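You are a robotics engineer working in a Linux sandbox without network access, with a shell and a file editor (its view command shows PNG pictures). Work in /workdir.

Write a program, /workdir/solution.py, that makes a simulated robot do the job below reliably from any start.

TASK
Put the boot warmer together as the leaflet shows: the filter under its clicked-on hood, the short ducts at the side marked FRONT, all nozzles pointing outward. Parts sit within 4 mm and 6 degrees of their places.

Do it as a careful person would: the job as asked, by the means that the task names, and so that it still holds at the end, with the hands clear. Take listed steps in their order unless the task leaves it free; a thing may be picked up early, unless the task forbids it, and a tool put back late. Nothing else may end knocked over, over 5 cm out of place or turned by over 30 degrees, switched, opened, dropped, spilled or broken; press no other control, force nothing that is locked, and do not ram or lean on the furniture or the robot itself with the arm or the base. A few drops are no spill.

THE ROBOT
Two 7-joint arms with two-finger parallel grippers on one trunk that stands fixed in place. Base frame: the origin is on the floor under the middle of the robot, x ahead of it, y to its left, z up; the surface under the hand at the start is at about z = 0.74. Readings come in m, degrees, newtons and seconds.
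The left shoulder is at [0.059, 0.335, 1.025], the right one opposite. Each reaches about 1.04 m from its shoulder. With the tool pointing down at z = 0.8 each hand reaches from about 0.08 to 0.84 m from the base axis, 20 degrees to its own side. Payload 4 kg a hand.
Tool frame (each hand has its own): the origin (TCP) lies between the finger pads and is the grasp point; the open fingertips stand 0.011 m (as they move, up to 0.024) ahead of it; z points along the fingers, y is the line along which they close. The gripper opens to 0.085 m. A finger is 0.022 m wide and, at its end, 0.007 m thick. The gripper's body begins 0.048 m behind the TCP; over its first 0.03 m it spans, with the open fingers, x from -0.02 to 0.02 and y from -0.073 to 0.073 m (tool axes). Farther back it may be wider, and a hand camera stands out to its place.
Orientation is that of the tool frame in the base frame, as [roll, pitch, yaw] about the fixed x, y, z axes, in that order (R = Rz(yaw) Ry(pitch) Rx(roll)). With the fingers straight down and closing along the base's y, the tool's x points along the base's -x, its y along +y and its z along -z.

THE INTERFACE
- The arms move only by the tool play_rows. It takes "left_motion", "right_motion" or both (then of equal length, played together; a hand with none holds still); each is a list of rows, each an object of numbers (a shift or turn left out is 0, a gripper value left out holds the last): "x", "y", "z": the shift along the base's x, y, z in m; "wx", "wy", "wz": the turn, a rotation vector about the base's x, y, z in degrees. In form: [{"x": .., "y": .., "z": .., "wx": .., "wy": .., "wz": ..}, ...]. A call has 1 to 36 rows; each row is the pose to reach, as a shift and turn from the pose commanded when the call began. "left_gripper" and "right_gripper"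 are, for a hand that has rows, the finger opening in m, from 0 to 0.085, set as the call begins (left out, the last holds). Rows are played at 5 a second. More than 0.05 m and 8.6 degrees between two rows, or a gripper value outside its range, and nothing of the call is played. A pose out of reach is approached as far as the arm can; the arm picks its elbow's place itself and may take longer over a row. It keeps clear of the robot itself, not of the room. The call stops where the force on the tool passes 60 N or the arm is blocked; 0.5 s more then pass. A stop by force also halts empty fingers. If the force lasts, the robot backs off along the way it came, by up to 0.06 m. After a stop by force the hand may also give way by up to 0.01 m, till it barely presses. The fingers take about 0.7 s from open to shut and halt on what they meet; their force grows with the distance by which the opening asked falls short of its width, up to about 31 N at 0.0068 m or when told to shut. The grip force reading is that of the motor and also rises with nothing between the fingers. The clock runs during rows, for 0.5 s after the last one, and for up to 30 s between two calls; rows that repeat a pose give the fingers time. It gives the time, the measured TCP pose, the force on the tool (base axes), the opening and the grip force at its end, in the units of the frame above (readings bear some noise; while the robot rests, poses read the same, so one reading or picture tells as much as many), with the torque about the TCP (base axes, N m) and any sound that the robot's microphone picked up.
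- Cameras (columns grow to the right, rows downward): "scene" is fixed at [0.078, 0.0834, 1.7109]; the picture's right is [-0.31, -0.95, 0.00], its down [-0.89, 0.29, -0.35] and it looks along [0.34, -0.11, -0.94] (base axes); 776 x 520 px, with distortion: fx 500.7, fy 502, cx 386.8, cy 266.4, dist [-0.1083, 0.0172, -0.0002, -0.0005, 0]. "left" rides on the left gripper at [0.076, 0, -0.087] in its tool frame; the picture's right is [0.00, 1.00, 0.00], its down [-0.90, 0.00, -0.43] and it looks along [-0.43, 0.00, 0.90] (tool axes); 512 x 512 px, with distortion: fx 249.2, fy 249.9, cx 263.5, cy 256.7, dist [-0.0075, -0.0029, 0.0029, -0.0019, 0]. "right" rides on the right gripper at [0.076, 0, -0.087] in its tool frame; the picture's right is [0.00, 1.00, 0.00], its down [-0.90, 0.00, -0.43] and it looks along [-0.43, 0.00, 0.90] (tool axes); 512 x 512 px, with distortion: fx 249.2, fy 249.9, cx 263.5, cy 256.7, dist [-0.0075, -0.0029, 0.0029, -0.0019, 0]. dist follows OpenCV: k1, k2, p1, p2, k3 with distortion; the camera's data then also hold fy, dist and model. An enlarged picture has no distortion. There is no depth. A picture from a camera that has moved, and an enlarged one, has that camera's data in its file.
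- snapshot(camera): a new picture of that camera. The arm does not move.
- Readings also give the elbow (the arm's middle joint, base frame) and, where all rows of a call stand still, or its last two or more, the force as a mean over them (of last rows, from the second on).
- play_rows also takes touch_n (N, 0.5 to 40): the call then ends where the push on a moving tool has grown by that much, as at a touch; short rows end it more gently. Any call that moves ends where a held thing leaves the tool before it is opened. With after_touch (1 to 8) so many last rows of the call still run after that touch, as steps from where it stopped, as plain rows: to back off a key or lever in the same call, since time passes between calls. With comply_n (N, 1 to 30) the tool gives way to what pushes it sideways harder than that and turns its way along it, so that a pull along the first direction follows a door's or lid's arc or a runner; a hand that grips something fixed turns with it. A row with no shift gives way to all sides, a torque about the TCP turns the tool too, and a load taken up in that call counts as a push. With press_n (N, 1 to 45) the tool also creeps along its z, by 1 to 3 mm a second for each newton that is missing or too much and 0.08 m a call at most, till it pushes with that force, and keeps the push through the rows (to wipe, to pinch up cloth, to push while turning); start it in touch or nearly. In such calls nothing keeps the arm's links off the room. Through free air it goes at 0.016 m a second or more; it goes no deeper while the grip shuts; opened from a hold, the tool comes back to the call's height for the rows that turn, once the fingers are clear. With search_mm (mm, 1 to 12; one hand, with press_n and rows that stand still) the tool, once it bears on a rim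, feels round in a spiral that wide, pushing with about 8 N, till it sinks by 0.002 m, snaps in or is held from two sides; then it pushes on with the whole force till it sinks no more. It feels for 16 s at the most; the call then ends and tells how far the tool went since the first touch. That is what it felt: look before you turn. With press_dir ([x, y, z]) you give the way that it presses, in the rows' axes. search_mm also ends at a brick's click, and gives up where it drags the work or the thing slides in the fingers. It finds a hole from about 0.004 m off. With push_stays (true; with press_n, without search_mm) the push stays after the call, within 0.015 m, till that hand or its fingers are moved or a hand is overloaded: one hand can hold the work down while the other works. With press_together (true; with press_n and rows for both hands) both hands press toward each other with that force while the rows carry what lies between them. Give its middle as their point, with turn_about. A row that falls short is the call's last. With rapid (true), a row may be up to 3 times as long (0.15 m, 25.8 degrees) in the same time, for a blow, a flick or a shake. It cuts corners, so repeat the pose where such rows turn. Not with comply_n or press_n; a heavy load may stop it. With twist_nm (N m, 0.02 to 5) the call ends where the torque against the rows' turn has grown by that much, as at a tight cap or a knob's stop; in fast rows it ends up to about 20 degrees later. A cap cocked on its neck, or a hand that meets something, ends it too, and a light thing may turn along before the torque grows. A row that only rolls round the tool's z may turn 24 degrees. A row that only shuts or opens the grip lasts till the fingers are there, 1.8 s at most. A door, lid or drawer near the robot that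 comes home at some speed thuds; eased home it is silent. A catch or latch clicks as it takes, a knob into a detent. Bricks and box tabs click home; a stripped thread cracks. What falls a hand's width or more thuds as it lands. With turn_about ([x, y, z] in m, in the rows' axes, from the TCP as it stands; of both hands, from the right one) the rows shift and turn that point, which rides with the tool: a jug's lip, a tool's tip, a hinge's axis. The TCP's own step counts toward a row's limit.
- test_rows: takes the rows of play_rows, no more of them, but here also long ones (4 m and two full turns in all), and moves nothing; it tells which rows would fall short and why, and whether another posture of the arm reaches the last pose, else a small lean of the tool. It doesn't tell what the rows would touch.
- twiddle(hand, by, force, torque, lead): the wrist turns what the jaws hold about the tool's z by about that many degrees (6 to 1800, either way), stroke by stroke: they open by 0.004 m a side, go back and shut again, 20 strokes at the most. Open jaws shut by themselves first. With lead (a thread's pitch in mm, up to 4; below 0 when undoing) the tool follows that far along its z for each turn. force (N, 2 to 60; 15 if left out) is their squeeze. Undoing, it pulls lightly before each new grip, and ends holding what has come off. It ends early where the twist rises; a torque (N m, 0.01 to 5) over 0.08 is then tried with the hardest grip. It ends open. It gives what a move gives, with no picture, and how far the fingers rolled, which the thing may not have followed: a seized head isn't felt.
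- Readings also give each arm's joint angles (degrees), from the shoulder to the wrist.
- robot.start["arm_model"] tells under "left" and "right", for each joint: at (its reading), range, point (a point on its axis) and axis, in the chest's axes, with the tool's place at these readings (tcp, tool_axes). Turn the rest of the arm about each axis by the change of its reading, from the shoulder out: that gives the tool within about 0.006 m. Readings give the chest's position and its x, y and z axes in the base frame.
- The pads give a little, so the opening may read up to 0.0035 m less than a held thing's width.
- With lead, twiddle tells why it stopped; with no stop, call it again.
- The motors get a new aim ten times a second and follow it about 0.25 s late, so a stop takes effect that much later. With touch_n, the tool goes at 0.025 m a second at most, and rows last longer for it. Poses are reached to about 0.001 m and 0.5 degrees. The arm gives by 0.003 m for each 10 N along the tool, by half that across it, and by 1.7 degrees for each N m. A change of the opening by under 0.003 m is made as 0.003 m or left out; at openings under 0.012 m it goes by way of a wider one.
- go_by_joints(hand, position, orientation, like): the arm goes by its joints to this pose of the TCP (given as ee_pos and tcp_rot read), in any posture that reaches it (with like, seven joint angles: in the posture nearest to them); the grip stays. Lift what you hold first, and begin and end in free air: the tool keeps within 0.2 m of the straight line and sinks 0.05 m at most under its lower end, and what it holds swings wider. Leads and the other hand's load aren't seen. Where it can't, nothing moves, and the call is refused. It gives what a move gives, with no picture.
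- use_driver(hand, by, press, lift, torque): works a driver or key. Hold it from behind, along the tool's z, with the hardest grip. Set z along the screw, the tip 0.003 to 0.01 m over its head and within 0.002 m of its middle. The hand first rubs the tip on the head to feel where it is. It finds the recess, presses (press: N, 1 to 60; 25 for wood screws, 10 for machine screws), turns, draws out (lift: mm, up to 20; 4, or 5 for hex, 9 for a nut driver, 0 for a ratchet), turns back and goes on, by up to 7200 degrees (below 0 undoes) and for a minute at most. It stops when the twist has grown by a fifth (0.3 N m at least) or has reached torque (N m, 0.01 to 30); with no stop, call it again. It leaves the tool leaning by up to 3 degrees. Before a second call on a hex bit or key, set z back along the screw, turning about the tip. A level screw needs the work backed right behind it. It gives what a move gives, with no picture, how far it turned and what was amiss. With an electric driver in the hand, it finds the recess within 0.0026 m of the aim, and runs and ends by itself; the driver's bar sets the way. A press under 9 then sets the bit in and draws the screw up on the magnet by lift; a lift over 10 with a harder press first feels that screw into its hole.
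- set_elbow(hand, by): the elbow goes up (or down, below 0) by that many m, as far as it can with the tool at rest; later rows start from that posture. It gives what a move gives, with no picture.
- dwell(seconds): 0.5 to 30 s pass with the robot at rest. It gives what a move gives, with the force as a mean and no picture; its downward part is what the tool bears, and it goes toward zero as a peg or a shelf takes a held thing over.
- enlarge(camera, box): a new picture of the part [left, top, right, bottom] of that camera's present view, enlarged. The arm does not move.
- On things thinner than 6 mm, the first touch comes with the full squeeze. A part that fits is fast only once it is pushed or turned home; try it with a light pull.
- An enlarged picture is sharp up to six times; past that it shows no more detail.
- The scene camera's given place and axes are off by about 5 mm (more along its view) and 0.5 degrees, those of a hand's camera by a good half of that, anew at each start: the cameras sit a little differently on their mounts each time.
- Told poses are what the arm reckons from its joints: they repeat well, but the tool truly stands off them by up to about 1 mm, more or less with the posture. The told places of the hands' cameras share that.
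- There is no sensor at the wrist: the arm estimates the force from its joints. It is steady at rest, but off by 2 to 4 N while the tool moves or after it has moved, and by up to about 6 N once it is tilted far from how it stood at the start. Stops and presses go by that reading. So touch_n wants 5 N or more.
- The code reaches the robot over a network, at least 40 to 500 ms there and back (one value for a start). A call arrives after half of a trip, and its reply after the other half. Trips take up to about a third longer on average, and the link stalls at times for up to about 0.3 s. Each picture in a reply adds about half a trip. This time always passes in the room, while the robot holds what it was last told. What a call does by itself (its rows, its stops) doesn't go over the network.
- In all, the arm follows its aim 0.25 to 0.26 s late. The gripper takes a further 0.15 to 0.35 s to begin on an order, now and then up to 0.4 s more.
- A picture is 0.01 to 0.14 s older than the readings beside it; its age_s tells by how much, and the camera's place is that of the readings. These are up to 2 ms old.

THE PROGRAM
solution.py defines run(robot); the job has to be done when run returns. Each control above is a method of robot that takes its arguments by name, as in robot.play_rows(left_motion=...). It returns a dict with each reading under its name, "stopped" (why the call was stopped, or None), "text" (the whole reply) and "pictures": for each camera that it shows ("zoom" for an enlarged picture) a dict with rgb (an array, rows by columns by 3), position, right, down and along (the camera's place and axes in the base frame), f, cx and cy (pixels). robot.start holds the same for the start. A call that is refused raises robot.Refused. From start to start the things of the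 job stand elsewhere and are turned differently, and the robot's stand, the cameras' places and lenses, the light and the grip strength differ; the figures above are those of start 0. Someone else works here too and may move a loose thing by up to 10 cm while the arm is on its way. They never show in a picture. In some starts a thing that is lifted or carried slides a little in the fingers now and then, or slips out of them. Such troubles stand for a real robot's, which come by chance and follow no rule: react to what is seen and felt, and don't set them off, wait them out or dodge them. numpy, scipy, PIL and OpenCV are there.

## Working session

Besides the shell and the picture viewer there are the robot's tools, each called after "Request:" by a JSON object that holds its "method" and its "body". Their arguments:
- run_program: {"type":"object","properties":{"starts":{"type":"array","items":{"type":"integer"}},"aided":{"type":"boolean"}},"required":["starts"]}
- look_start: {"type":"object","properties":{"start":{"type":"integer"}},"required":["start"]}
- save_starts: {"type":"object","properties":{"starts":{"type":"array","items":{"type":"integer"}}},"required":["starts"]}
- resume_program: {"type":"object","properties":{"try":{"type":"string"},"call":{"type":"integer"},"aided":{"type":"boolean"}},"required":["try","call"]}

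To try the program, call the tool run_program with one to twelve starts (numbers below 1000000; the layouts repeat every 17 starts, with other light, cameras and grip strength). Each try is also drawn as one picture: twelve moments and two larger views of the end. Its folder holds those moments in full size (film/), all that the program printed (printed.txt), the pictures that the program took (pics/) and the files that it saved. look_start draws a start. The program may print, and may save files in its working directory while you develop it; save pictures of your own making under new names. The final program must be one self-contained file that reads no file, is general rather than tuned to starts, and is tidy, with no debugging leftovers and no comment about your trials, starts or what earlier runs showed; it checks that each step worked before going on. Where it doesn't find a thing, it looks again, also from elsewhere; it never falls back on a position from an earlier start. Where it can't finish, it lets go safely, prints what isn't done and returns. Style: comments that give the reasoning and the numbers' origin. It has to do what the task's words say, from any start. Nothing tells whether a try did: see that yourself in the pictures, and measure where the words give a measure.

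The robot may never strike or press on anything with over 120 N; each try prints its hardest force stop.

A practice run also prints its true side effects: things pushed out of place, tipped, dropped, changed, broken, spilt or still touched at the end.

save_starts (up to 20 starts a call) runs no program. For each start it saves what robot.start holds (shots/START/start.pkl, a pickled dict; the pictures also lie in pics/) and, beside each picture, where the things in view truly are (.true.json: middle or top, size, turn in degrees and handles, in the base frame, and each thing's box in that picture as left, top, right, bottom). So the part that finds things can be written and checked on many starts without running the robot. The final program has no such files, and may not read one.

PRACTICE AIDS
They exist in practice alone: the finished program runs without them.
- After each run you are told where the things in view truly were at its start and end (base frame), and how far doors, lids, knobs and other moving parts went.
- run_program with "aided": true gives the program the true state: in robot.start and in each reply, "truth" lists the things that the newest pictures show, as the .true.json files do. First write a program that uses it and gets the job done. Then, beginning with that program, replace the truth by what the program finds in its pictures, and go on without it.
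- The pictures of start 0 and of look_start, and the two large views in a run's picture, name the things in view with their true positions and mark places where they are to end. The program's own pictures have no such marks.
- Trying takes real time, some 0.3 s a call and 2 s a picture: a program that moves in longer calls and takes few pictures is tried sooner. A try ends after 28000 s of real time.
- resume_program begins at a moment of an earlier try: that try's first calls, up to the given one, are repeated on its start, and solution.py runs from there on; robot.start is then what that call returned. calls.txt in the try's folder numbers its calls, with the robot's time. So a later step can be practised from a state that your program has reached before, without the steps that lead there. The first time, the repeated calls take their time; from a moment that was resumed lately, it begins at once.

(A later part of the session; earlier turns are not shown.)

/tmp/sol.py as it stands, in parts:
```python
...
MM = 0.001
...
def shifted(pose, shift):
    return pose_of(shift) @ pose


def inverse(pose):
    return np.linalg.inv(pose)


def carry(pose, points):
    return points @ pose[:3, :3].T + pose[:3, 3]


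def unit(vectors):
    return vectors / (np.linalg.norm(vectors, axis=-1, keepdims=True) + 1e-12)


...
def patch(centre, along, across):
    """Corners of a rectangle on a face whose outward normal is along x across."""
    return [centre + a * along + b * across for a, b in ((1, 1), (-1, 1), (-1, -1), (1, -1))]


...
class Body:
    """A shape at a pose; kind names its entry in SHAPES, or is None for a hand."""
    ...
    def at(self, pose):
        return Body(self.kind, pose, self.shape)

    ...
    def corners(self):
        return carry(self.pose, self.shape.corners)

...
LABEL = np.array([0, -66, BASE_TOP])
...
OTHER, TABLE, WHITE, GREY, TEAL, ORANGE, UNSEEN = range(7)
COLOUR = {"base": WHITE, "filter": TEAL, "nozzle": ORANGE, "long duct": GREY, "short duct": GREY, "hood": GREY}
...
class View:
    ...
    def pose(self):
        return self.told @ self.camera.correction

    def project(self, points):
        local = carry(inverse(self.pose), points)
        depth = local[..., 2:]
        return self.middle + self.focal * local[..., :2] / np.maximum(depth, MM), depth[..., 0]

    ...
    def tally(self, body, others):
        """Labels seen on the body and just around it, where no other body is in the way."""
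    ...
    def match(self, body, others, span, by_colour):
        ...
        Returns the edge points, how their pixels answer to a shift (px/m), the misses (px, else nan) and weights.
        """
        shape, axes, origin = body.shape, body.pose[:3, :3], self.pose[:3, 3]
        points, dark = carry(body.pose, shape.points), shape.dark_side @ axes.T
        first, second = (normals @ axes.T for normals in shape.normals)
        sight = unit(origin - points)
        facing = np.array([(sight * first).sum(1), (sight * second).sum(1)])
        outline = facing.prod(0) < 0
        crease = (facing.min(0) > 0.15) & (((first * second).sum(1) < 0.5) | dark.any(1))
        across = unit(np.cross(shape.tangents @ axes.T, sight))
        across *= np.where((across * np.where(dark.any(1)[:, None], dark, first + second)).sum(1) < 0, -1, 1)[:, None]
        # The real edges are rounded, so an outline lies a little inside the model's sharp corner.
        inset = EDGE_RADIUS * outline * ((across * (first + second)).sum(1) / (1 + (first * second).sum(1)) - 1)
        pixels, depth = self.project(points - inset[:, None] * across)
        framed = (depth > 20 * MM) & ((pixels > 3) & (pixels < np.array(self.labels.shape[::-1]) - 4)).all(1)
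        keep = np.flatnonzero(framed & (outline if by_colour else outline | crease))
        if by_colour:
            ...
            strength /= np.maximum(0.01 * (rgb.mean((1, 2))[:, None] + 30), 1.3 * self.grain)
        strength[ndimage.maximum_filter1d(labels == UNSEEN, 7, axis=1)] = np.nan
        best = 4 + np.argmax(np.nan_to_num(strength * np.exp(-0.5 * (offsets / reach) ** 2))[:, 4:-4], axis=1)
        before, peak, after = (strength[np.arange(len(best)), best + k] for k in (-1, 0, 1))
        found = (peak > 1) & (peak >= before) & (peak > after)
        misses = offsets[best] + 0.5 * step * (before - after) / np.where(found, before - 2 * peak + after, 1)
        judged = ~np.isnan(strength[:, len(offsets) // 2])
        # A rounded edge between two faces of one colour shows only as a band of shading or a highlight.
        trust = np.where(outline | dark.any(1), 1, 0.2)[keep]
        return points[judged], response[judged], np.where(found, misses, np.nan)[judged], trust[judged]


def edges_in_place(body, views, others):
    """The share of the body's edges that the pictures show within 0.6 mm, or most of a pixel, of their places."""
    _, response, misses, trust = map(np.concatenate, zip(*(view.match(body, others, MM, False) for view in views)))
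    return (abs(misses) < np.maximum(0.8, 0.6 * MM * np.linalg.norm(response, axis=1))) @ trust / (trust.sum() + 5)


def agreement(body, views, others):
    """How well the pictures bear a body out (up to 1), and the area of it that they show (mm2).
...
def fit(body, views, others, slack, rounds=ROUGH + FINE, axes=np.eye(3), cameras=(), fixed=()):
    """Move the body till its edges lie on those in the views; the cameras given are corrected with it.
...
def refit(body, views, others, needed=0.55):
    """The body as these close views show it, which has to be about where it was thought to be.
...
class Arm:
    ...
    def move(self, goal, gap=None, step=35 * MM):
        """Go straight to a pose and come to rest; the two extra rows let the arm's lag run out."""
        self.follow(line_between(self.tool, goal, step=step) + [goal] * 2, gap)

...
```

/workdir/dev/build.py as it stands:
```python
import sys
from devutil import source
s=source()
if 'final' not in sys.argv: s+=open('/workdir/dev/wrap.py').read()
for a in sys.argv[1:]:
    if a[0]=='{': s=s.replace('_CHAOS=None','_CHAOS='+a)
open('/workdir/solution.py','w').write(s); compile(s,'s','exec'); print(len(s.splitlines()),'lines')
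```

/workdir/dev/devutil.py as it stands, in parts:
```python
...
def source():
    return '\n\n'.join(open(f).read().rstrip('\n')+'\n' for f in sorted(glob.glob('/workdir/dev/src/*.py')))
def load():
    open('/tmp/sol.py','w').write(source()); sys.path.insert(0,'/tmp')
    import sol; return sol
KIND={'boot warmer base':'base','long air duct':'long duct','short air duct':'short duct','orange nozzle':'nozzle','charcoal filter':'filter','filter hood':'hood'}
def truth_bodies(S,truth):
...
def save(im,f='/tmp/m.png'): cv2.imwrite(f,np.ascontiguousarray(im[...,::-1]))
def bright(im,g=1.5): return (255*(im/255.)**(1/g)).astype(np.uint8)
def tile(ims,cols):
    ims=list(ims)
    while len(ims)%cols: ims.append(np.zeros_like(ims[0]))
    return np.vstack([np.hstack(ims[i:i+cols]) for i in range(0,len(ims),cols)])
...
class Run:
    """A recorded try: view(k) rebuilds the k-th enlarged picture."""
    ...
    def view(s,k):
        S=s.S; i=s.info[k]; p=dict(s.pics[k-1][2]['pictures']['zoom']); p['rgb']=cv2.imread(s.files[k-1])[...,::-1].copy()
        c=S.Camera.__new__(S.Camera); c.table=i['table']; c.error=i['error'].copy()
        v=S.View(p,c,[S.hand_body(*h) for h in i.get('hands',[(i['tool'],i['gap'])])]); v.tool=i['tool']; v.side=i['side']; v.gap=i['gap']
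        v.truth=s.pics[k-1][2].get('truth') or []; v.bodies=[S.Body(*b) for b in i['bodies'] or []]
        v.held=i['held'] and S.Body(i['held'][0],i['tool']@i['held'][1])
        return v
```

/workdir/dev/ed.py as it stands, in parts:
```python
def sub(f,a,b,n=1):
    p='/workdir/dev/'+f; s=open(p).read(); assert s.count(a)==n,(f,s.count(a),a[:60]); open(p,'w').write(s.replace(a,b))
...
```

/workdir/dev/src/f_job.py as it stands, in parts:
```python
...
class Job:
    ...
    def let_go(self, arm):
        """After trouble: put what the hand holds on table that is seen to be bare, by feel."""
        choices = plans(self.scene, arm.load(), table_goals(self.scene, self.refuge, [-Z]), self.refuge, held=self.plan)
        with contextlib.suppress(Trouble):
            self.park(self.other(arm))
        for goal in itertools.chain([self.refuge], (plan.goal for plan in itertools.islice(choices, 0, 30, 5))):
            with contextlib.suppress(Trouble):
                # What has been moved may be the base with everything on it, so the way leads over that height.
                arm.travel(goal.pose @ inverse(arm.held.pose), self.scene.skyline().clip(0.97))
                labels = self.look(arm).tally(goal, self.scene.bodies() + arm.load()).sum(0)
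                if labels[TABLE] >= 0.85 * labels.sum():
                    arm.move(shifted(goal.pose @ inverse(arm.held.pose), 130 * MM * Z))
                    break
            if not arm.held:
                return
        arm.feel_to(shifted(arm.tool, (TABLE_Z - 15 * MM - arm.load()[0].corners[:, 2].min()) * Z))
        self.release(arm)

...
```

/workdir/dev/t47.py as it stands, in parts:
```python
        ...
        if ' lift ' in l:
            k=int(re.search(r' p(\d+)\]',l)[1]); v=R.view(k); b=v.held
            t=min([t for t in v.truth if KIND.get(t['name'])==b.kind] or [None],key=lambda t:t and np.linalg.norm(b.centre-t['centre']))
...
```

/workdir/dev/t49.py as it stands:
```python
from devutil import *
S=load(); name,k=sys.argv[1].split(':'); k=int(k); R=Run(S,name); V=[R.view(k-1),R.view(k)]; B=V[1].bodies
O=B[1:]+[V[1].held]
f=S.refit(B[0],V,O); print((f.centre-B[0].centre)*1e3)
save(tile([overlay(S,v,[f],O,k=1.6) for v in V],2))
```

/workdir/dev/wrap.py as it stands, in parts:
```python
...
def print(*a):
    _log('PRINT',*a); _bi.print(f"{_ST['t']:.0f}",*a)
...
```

View /tmp/m.png

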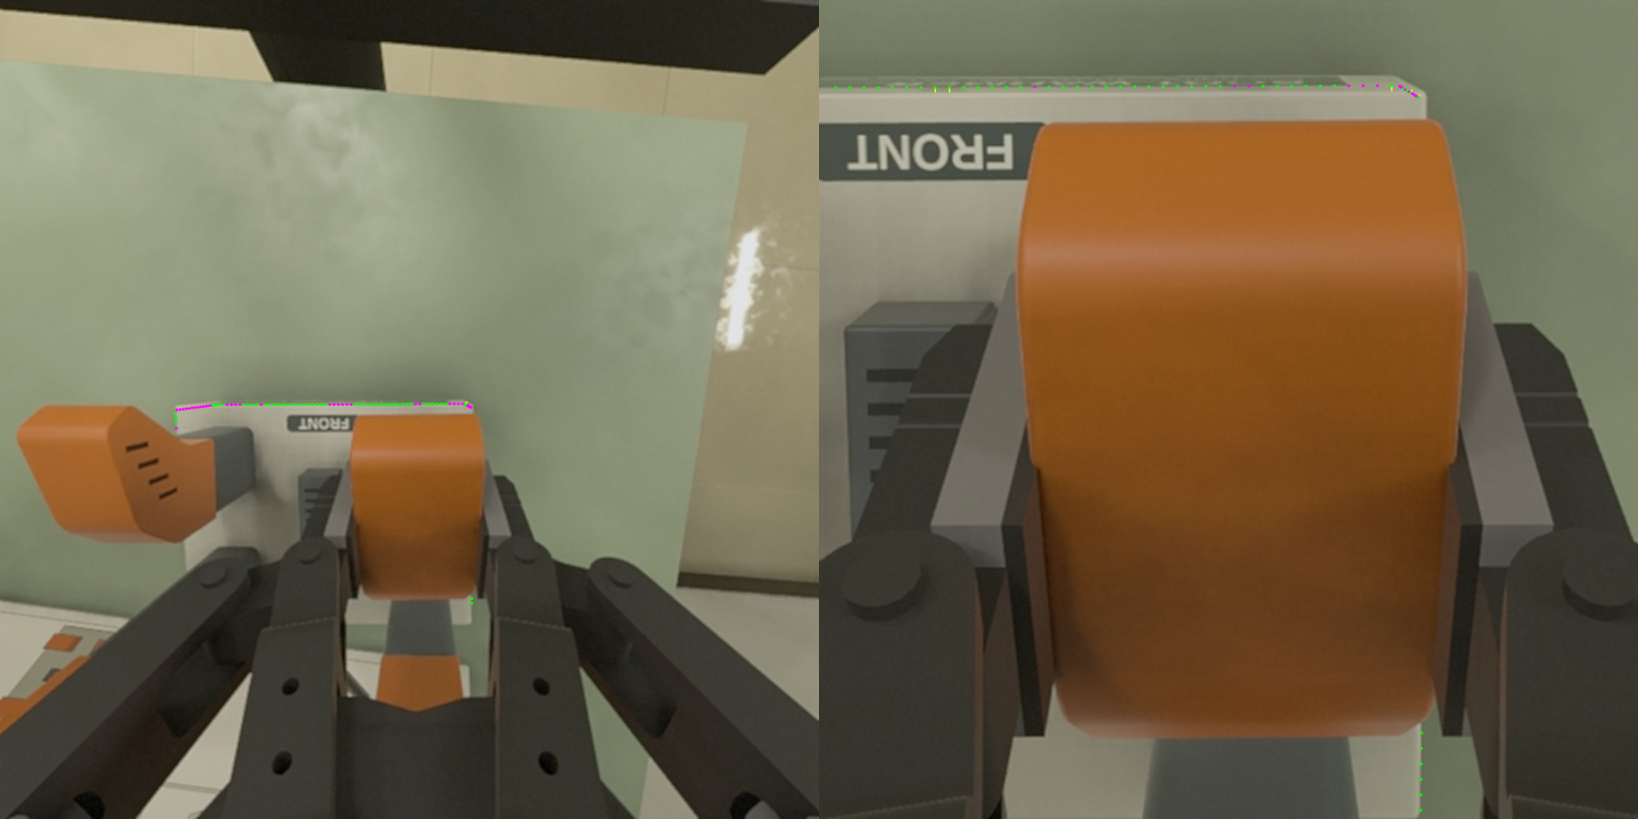

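```bash
cd /workdir/dev && cat src/a_shapes.py
```

```text
"""Put the boot warmer together as its leaflet shows.

The hand cameras survey the table, and models of the base and the ten parts are
fitted to the pictures. The places are then filled in the leaflet's order. Every
pick and every insertion is preceded by a close look and followed by a check;
whatever fails a check leads to a new survey, and the work goes on from what is
really there. Lengths are in metres unless marked MM, angles in degrees, and a
pose is a 4 x 4 matrix in the robot's base frame.
"""
import collections
import contextlib
import functools
import heapq
import itertools

import cv2
import numpy as np
from scipy import ndimage
from scipy.spatial import ConvexHull
from scipy.spatial.transform import Rotation

MM = 0.001
TABLE_Z = 0.74
X, Y, Z = np.eye(3)
SIDE = {"left": 1, "right": -1}


class Trouble(Exception):
    """A step did not go as expected, so the table has to be looked over again."""


# ---------------------------------------------------------------- geometry

def pose_of(position=(0, 0, 0), rotation=np.eye(3)):
    pose = np.eye(4)
    pose[:3, :3], pose[:3, 3] = rotation, position
    return pose


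def turn(axis, degrees):
    return Rotation.from_rotvec(np.multiply(axis, degrees), degrees=True).as_matrix()


def shifted(pose, shift):
    return pose_of(shift) @ pose


def inverse(pose):
    return np.linalg.inv(pose)


def carry(pose, points):
    return points @ pose[:3, :3].T + pose[:3, 3]


def unit(vectors):
    return vectors / (np.linalg.norm(vectors, axis=-1, keepdims=True) + 1e-12)


def wrap(degrees):
    return (degrees + 180) % 360 - 180


def bearing(vector):
    return np.degrees(np.arctan2(vector[1], vector[0]))


def turn_between(a, b):
    """Rotation vector (degrees, base axes) that takes pose a's axes to pose b's."""
    return Rotation.from_matrix(b[:3, :3] @ a[:3, :3].T).as_rotvec(degrees=True)


def apart(a, b):
    """Distance and angle between two poses."""
    return np.linalg.norm(a[:3, 3] - b[:3, 3]), np.linalg.norm(turn_between(a, b))


def box(xs, ys, zs):
    return list(itertools.product(xs, ys, zs))


def rounded(half_x, half_y, radius):
    """Anticlockwise outline of a rectangle with rounded corners."""
    angles = np.radians([a + b for a in (0, 90, 180, 270) for b in (0, 30, 60, 90)])
    corners = np.repeat([(1, 1), (-1, 1), (-1, -1), (1, -1)], 4, axis=0)
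    return corners * [half_x - radius, half_y - radius] + radius * np.c_[np.cos(angles), np.sin(angles)]


def prism(outline, *heights):
    return [(x, y, z) for x, y in outline for z in heights]


def patch(centre, along, across):
    """Corners of a rectangle on a face whose outward normal is along x across."""
    return [centre + a * along + b * across for a, b in ((1, 1), (-1, 1), (-1, -1), (1, -1))]


class Shape:
    """A union of convex solids with dark patches (holes, slits) on its faces, given in mm.

    Points sampled along the edges serve both for matching pictures and for collision
    tests: two convex solids overlap only if an edge or the middle of one is in the other.
    """

    def __init__(self, solids, patches=(), spacing=2.5):
        self.solids = [np.array(solid, float) * MM for solid in solids]
        self.planes, edges = [], []
        for corners in self.solids:
            hull = ConvexHull(corners)
            self.planes.append(np.unique(hull.equations.round(7), axis=0))
            normals = hull.equations[:, :3]
            for i, (triangle, neighbours) in enumerate(zip(hull.simplices, hull.neighbors)):
                edges += [(*corners[np.delete(triangle, k)], normals[i], normals[j], np.zeros(3))
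                          for k, j in enumerate(neighbours) if j > i and normals[i] @ normals[j] < 0.9999]
        for corners in patches:
            corners = np.array(corners, float) * MM
            normal = unit(np.cross(corners[1] - corners[0], corners[2] - corners[1]))
            edges += [(a, b, normal, normal, unit(np.cross(normal, b - a)))
                      for a, b in zip(corners, np.roll(corners, -1, axis=0))]
        samples = []
        for a, b, first, second, dark in edges:
            count = int(np.ceil(np.linalg.norm(b - a) / (spacing * MM)))
            samples += [(a + (b - a) * (i + 0.5) / count, unit(b - a), first, second, dark) for i in range(count)]
        points, tangents, first, second, dark = np.array(samples).transpose(1, 0, 2)
        # Where two solids meet, their edges are no edges of the whole.
        step = 0.1 * MM * (first - second)
        real = (np.minimum(self.distance(points + step), self.distance(points - step)) > -0.01 * MM)
        self.points, self.tangents, self.dark_side = points[real], tangents[real], dark[real]
        self.normals = first[real], second[real]
        self.corners = np.vstack(self.solids)
        self.centre = (self.corners.min(0) + self.corners.max(0)) / 2
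        self.radius = np.linalg.norm(self.corners - self.centre, axis=1).max()

    def distance(self, points):
        """Signed distance of points from the shape (a lower bound beside its edges)."""
        return np.min([(points @ p[:, :3].T + p[:, 3]).max(-1) for p in self.planes], axis=0)

    def entry(self, origin, points, grow):
        """Where rays from origin enter the grown shape: 1 at the given points, inf for a miss."""
        nearest = np.full(len(points), np.inf)
        for planes in self.planes:
            slope = (points - origin) @ planes[:, :3].T + 1e-12
            crossing = (grow - planes[:, :3] @ origin - planes[:, 3]) / slope
            enter = np.where(slope < 0, crossing, 0).max(1)
            leave = np.where(slope > 0, crossing, np.inf).min(1)
            nearest = np.minimum(nearest, np.where(enter < leave, enter, np.inf))
        return nearest


class Body:
    """A shape at a pose; kind names its entry in SHAPES, or is None for a hand."""

    def __init__(self, kind, pose, shape=None):
        self.kind, self.pose, self.shape = kind, pose, shape or SHAPES[kind]

    def at(self, pose):
        return Body(self.kind, pose, self.shape)

    @property
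    def centre(self):
        return carry(self.pose, self.shape.centre)

    @property
    def corners(self):
        return carry(self.pose, self.shape.corners)

    def entry(self, origin, points, grow=0.0):
        local = inverse(self.pose)
        return self.shape.entry(carry(local, origin), carry(local, points), grow)

    def clearance(self, others, limit=20 * MM):
        """Smallest gap to the other bodies, counted up to limit."""
        for other in others:
            for a, b in ((self, other), (other, self)):
                points = carry(inverse(b.pose) @ a.pose, np.vstack([a.shape.points, a.shape.centre]))
                low, high = b.shape.corners.min(0) - limit, b.shape.corners.max(0) + limit
                points = points[((points > low) & (points < high)).all(1)]
                if len(points):
                    limit = min(limit, b.shape.distance(points).min())
                if limit < 0:
                    return limit
        return limit


# ---------------------------------------------------------------- the things
# Sizes in mm, measured in close pictures. Each frame has its origin in the middle
# of the underside as assembled. The base's FRONT and a nozzle's mouth lie toward -y.

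BASE_TOP = 56
SOCKET_X, SOCKET_Y = 64, 42
SPIGOT = 16
SOCKETS = [(sx * SOCKET_X, sy * SOCKET_Y) for sy in (1, -1) for sx in (1, -1)]
LABEL = np.array([0, -66, BASE_TOP])
SPIGOT_SOLID = prism(rounded(11.8, 17.8, 3), 0) + prism(rounded(12.8, 18.8, 4), 1, SPIGOT)


def duct_shape(height):
    return Shape([SPIGOT_SOLID, prism(rounded(16.3, 22.3, 6), SPIGOT, height)],
                 [prism(rounded(13.7, 19.7, 4), height), prism(rounded(10.2, 16.2, 2)[::-1], 0)])


def nozzle_shape():
    collar = [(-22.5, SPIGOT), (22.5, SPIGOT), (22.5, 37), (-22.5, 37)]
    head = [(-22.5, 37), (22.5, 37), (22.5, 46.5), (21, 52.5), (19, 56), (9, 71), (6, 74.3), (2, 76),
            (-33.5, 87.6), (-38.4, 84.7), (-43.3, 78), (-44.8, 74.5), (-43.3, 70)]
    slits = [patch(np.array([side * 16.3, y, z]), 1.2 * side * Y, 6 * Z) for side in (1, -1)
             for y, z in ((-28.5, 72), (-20.3, 66.6), (-12.2, 61.2), (-4, 55.8))]
    bodies = [[(x, y, z) for y, z in profile for x in (-16.3, 16.3)] for profile in (collar, head)]
    return Shape([SPIGOT_SOLID] + bodies, slits)


SHAPES = {
    "base": Shape([box((-99.8, 99.8), (-77.8, 77.8), (4, BASE_TOP))],
                  [patch(np.array([x, y, BASE_TOP]), 13.5 * X, 19.45 * Y) for x, y in SOCKETS]
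                  + [patch(BASE_TOP * Z, 7.7 * X, 30.75 * Y)], spacing=3.5),
    "filter": Shape([box((-7, 7), (-30, 30), (0, 50))],
                    [patch(25 * Z + 7 * side * X, 24 * side * Y, 19 * Z) for side in (1, -1)]),
    "hood": Shape([box((-12.5, 12.5), (-35.5, 35.5), (0, 21))],
                  [patch(21 * Z + 6.5 * i * Y, 8 * X, 1.25 * Y) for i in range(-4, 5)]
                  + [patch(0 * Z, 9 * X, -32 * Y)]),
    "long duct": duct_shape(121),
    "short duct": duct_shape(66),
    "nozzle": nozzle_shape(),
}


def finger_reach(gap):
    """How far the fingertips stand ahead of the TCP: they swing on 57 mm links."""
    return (24 - 57.15 + np.sqrt(57.15 ** 2 - (gap / MM / 2 - 6) ** 2)) * MM


@functools.cache
def hand_shape(gap_mm):
    """The hand in its tool frame, from the data sheet and from pictures of one hand by the other."""
    inner, tip = gap_mm / 2, finger_reach(gap_mm * MM) / MM
    solids = [box((-20, 20), (-43, 43), (-96, -46)),              # palm
              prism(rounded(42, 42, 24), -310, -96),              # wrist
              box((-55, -32), (-16, 16), (-121, -80)),            # plug
              box((62, 98), (-13, 13), (-135, -79)),              # camera
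              box((30, 75), (-46, 46), (-163, -135))]             # its mount
    for s in (1, -1):
        finger = [(0, 0), (7, 0), (14, -9), (14, -37.5), (0, -37.5)]
        links = [(inner, tip - 37.5), (inner + 16, tip - 37.5), (inner + 30, tip - 47),
                 (73, -65), (73, -95), (8, -95), (8, -55)]
        solids.append([(x, s * (inner + y), tip + z) for x in (-11, 11) for y, z in finger])
        solids.append([(x, s * y, z) for x in (-20, 20) for y, z in links])
    return Shape(solids, spacing=5)


def hand_body(tool, gap):
    return Body(None, tool, hand_shape(int(round(gap / MM))))


def pads_body(tool, gap):
    """The two finger pads alone, as exactly as a camera sees them: plates with rounded corners."""
    inner, tip = gap / MM / 2, finger_reach(gap) / MM
    profile = [(x, tip - 20 + z) for x, z in rounded(11, 20, 5) if z > 0] + [(-11, tip - 37.5), (11, tip - 37.5)]
    return Body(None, tool, Shape([[(x, s * y, z) for x, z in profile for y in (inner, inner + 6.7)] for s in (1, -1)]))
```

```bash
cd /workdir/dev && cat > t50.py <<'E'
# rectify the base's faces from side views
from devutil import *
S=load(); acc={}
for name in ['020_start64','020_start68','020_start67','020_start72','020_start65']:
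    R=Run(S,name); B0=[S.Body(*R.info[k]['bodies'][0]) for k in sorted(R.info) if R.info[k]['bodies']][0]
    for k in sorted(R.info)[:45]:
        if R.pics[k-1][1]['box']==[0,0,512,512] or R.info[k]['held']: continue
        v=R.view(k); v.camera.error=[R.info[j] for j in sorted(R.info) if R.info[j]['side']==v.side][-1]['error']
        uv,d=v.project(B0.corners)
        if uv.min()<0 or uv.max()>512: continue
        b=S.fit(B0,[v],[],(3,3,3,.3,.3,.5),[(4,False),(3,False)]+S.FINE)[0]
        if S.edges_in_place(b,[v],[])<.6: continue
        u,w=np.meshgrid(np.arange(-105,105,.2),np.arange(62,-2,-.2))
        for n,P,N in (('front',np.stack([u,u*0-77.8,w],-1),-S.Y),('back',np.stack([-u,u*0+77.8,w],-1),S.Y),('top',np.stack([u,w-80,u*0+56],-1),S.Z)):
            if S.unit(v.pose[:3,3]-S.carry(b.pose,P.mean((0,1))*1e-3))@(b.pose[:3,:3]@N)<.4: continue
            acc.setdefault(n,[]).append(cv2.remap(v.rgb,v.project(S.carry(b.pose,P*1e-3))[0].astype(np.float32),None,cv2.INTER_LINEAR))
M={n:np.median(a,0) for n,a in acc.items()}; print({n:len(a) for n,a in acc.items()})
for n,off in (('front',0),('top',-80)):
    g=M[n].mean(2); p=np.gradient(cv2.GaussianBlur(g,(0,0),2)[:,440:610].mean(1)); i=[j for j in range(2,len(p)-2) if abs(p[j])>1.5 and abs(p[j])>=abs(p[j-2:j+3]).max()]
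    print(n,[(round(62-.2*j+off,1),round(float(p[j]),1)) for j in i])
save(tile([bright(M[n]) for n in ('top','front','back')],1))
E
python3 t50.py
```

```text
{'top': 43, 'back': 14, 'front': 1}
front [(55.6, -3.6), (46.2, -2.4)]
top [(-30.8, 4.8), (-60.0, -13.5), (-62.4, 10.4), (-64.0, -4.2), (-65.6, 2.2), (-66.8, -2.0), (-69.4, -6.4), (-72.0, 13.5), (-77.6, -11.0)]
```

View /tmp/m.png

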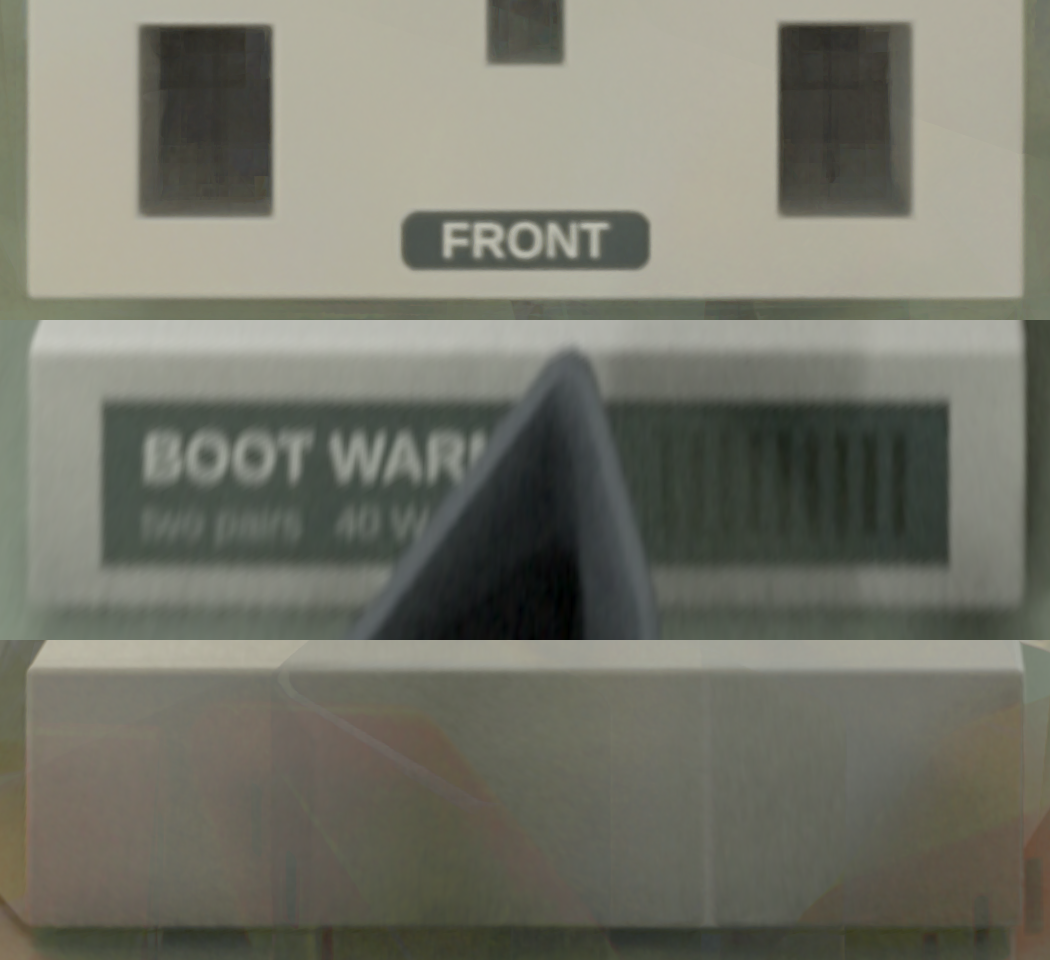

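```bash
cd /workdir/dev && cat > t51.py <<'E'
from devutil import *
import re
from multiprocessing import Pool
cv2.setNumThreads(1)
src=source()
lab=src.replace("30.75 * Y)], spacing","30.75 * Y), patch(LABEL, 24.8 * X, 6 * Y)], spacing")
pan=lab.replace("6 * Y)], spacing","6 * Y), patch(29.5 * Z - 77.8 * Y, 85 * X, 16.5 * Z)], spacing")
g=lambda s:s.replace("facing.min(0) > 0.15","facing.min(0) > (0.03 if body.kind=='base' else .15)")
t=lambda s:s.replace("np.where(outline | dark.any(1), 1, 0.2)","np.where(outline | dark.any(1) | (facing.min(0) < .15), 1, 0.2)")
V={'now':src,'label':lab,'label+graze':t(g(lab)),'panel+graze':g(pan),'all':t(g(pan))}
M={}
for n,s in V.items():
    M[n]=types.ModuleType(n); exec(s,M[n].__dict__)
def one(name):
    out=[]; Rs={n:Run(S,name) for n,S in M.items()}
    for l in open(f'/workdir/runs/{name}/log.txt'):
        if 'refit base' in l:
            k=int(re.search(r' p(\d+)\]',l)[1]); e=[]
            for n,S in M.items():
                R=Rs[n]; W=[R.view(k-1),R.view(k)]; B=W[1].bodies; T=[x for x in W[0].truth if x['name']=='boot warmer base']
                if not T: break
                r=[]
                for d in ((0,0),(1.2,1.2),(-1.2,-1.2),(1.2,-1.2),(-1.2,1.2)):
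                    try: f=S.refit(B[0].at(S.shifted(B[0].pose,[d[0]*1e-3,d[1]*1e-3,0])),W,B[1:]+[W[1].held]); r.append([*(f.centre-T[0]['centre'])[:2]*1e3,S.agreement(f,W,B[1:]+[W[1].held])[0]])
                    except S.Trouble: r.append([9,9,0])
                e.append(r)
            else: out.append((k,np.array(e)))
    med=np.median([o[1][0,0,:2] for o in out],0)
    return [(name[4:],k,np.linalg.norm(e[...,:2]-med,axis=-1),e[:,0,2]) for k,e in out]
with Pool(2) as p: A=sum(p.map(one,[os.path.basename(d) for d in sorted(glob.glob('/workdir/runs/01[89]_*')+glob.glob('/workdir/runs/020_*'))],1),[])
E=np.array([a[2] for a in A]); print(list(V),len(A)); print('rms',np.sqrt((E**2).mean((0,2))).round(2),'>1.8',(E>1.8).sum((0,2)),'>2.5',(E>2.5).sum((0,2)),'minscore',np.min([a[3] for a in A],0).round(2))
for a in A:
    if a[2].max()>2: print(a[0],a[1],a[2][:,0].round(1),a[2].max(1).round(1))
E
time OMP_NUM_THREADS=1 python3 t51.py
```

```text
['now', 'label', 'label+graze', 'panel+graze', 'all'] 291
rms [0.73 0.66 0.66 0.63 0.64] >1.8 [39 26 26 25 26] >2.5 [20  5  5  2  3] minscore [0.71 0.72 0.72 0.72 0.73]
start45 55 [2.5 3.2 3.2 2.5 2.5] [2.5 3.2 3.2 2.5 2.5]
start45 69 [2.6 2.4 2.4 2.4 2.4] [2.6 2.4 2.4 2.4 2.4]
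start48 93 [0.8 0.7 0.7 0.7 0.7] [4.3 0.7 0.7 0.7 0.7]
start48 96 [1.3 1.1 1.2 1.2 1.2] [4.3 2.1 1.5 1.2 1.2]
start59 113 [1.1 0.4 0.4 0.8 0.8] [6.5 0.4 0.9 0.8 0.8]
start65 113 [0.6 0.4 0.4 0.4 0.4] [3.6 0.4 0.5 0.4 0.4]
start67 120 [2.5 0.8 0.7 0.8 0.7] [4.  0.8 0.7 0.9 0.8]
start67 123 [2.2 1.  0.9 1.  0.9] [3.3 1.  2.2 1.  4. ]
start74 67 [2.1 2.4 2.4 2.2 2.2] [2.1 2.4 2.4 2.2 2.2]
real	8m45.056s
user	17m9.173s
sys	0m9.426s
```

```bash
cd /workdir/dev && python3 - <<'E'
from ed import *
sub('src/a_shapes.py',"30.75 * Y)], spacing","30.75 * Y), patch(LABEL, 24.8 * X, 6 * Y)], spacing")
sub('src/a_shapes.py',"dark patches (holes, slits)","dark patches (holes, slits, labels)")
E
grep -B4 -A4 "p55\]" ../runs/018_start45/log.txt | cut -c1-150; python3 t49.py 018_start45:55
```

```text
[ 350.6 c180 p51]   swing right [-12. -12.  66. 129. -35.  89. -50.] [ 171.   11. -113.  128.  -36.   88.  -50.]
[ 370.2 c186 p53]   refit short duct [0.6, -0.5, 0.0] 0.2 [0.93, 0.93, 0.93] vs truth [0.7, -0.0, 0.0] yaw -0.2 lean 0.0/0
[ 378.1 c190 p53]   feel -0.1 F [0.0, -0.8, -1.0]
[ 383.3 c194 p53]   gap 32.5
[ 388.2 c198 p55]   refit base [3.4, -0.7, -0.0] 0.1 [0.9, 0.9, 0.89] vs truth [1.3, -0.6, 2.0] yaw -0.4 lean 0.0/0
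[ 388.2 c199 p56]   held [0.4, -0.4, 0.0] turn [0.2, 0.1, -0.1] n 3 0.74 [0.88, 0.61] vs truth [0.8, -0.2, 0.8] yaw 0.2 lean 0.4/1
[ 397.5 c203 p56]   feel 6.8 F [0.2, -1.4, 1.4]
[ 400.8 c207 p58]   seated? short duct 0.81 ([-0.3, 0.4, 0.3], 0.6) vs truth [0.6, 0.4, -0.1] yaw -0.7 lean 0.0/0
[ 400.8 c207 p58] PLAN place 5 short duct direct right w 32.6 tilt -20 -20 from [825.0, -127.0, 773.0] lean 0 to [538.0, 73.0, 813.0] lean 0 real 384
[ 4.11875195e+00 -5.42756123e-01 -2.78676667e-03]
```

View /tmp/m.png

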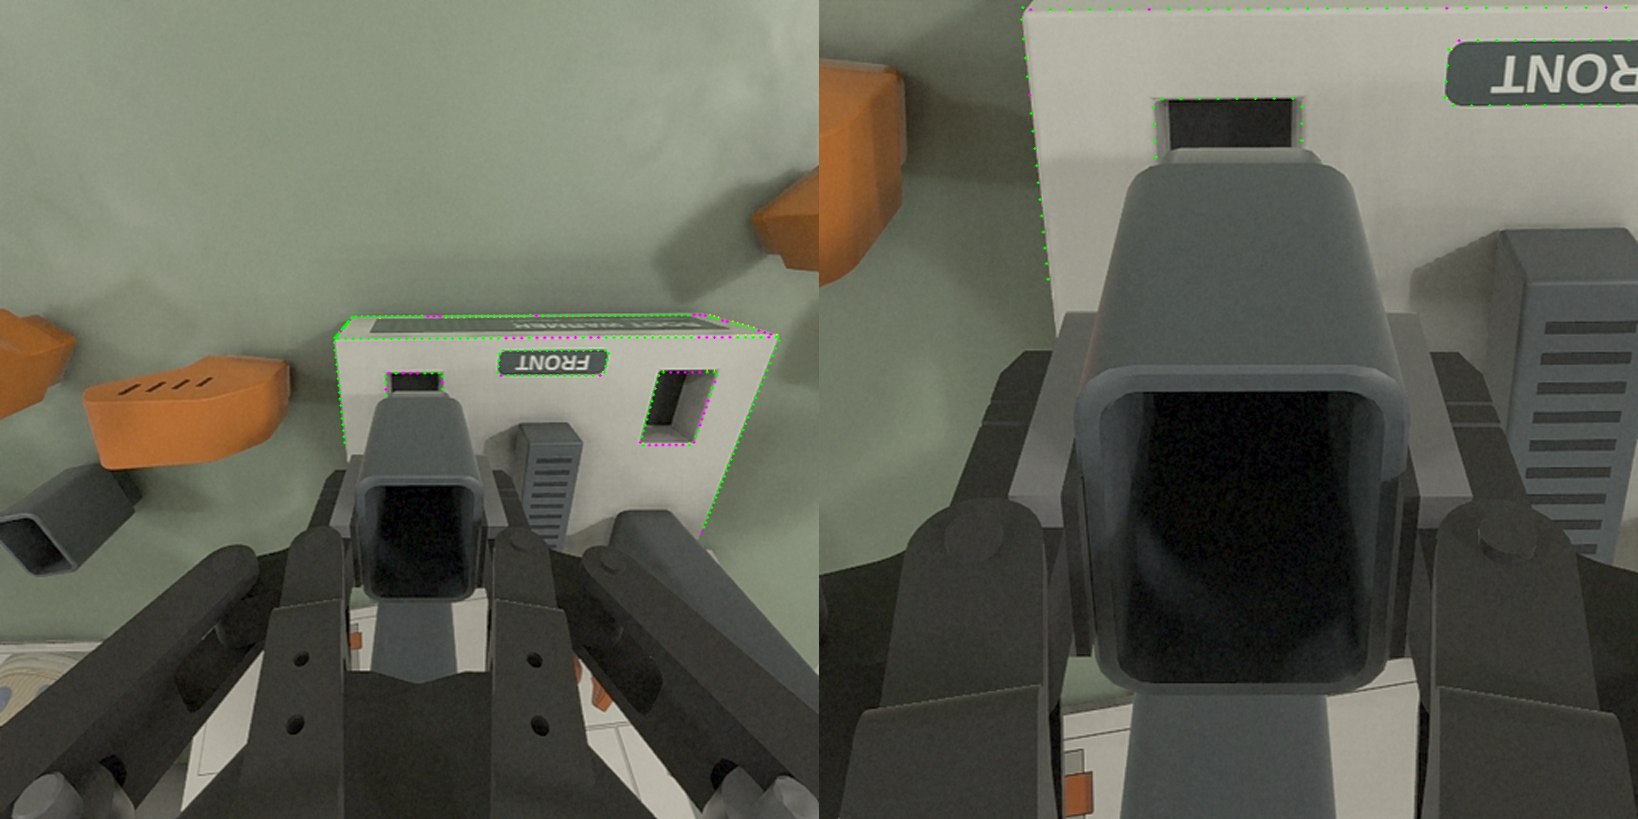

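```bash
cd /workdir/dev && cat > t52.py <<'E'
from devutil import *
S=load(); R=Run(S,'020_start67')
for k in range(85,92):
    v=R.view(k); b=v.held; goal=b.at(S.shifted(b.pose,(S.TABLE_Z-b.corners[:,2].min())*S.Z))
    l=v.tally(goal,v.bodies+[b]).sum(0)
    m=v.tally(goal,v.bodies+[b.at(S.shifted(b.pose,-d*S.Z)) for d in (0,.02,.04)]).sum(0)
    print(k,l.round(),m.round())
save(tile([bright(R.view(k).rgb) for k in (85,91)],2))
E
python3 t52.py
```

```text
85 [ 126.  189.    8.    0.    0. 3545.] [ 126.  189.    8.    0.    0. 2451.]
86 [ 130.  201.    0.    0.    0. 3564.] [ 130.  201.    0.    0.    0. 2454.]
87 [  55.  181.    4.    0.    0. 3565.] [  55.  181.    4.    0.    0. 2523.]
88 [  97.  185.    4.    0.    0. 3529.] [  97.  185.    4.    0.    0. 2488.]
89 [ 126.  201.    0.    0.    0. 3581.] [ 126.  201.    0.    0.    0. 2456.]
90 [ 130.  201.    0.    0.    0. 3481.] [ 130.  201.    0.    0.    0. 2429.]
91 [ 126.  197.    8.    0.    0. 3563.] [ 126.  197.    8.    0.    0. 2446.]
```

View /tmp/m.png

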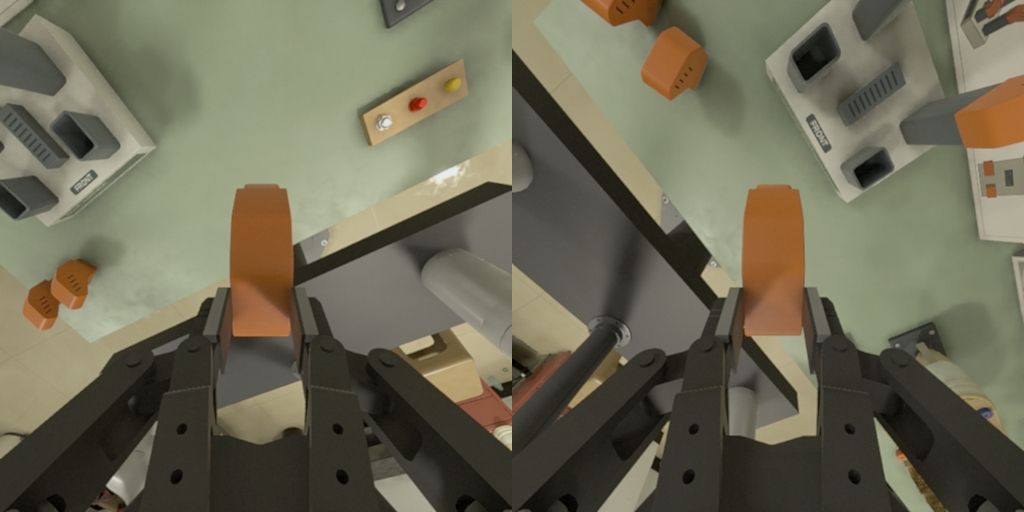

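```bash
cd /workdir/dev && python3 - <<'E'
from ed import *
sub('src/f_job.py',"""        for goal in itertools.chain([self.refuge], (plan.goal for plan in itertools.islice(choices, 0, 30, 5))):
""","""        fine = {TABLE}
        for goal in itertools.chain([self.refuge], (plan.goal for plan in itertools.islice(choices, 0, 30, 5))):
""")
sub('src/f_job.py',"""                if labels[TABLE] >= 0.85 * labels.sum():
                    arm.move(shifted(goal.pose @ inverse(arm.held.pose), 130 * MM * Z))
                    break
""","""                if labels[list(fine)].sum() >= 0.85 * labels.sum():
                    arm.move(shifted(goal.pose @ inverse(arm.held.pose), 130 * MM * Z))
                    break
                # If the part's colour shows at a second spot too, it is the part itself that has slid into view.
                fine.add(COLOUR[goal.kind])
""")
E
python3 build.py '{"filter":0.6,"hood":0.6,"long duct":0.5,"short duct":0.4,"nozzle":2,"moved":1}'; df -h /workdir | tail -1
```

```text
1964 lines
/dev/vda        252G  3.1G   79G   4% /
```

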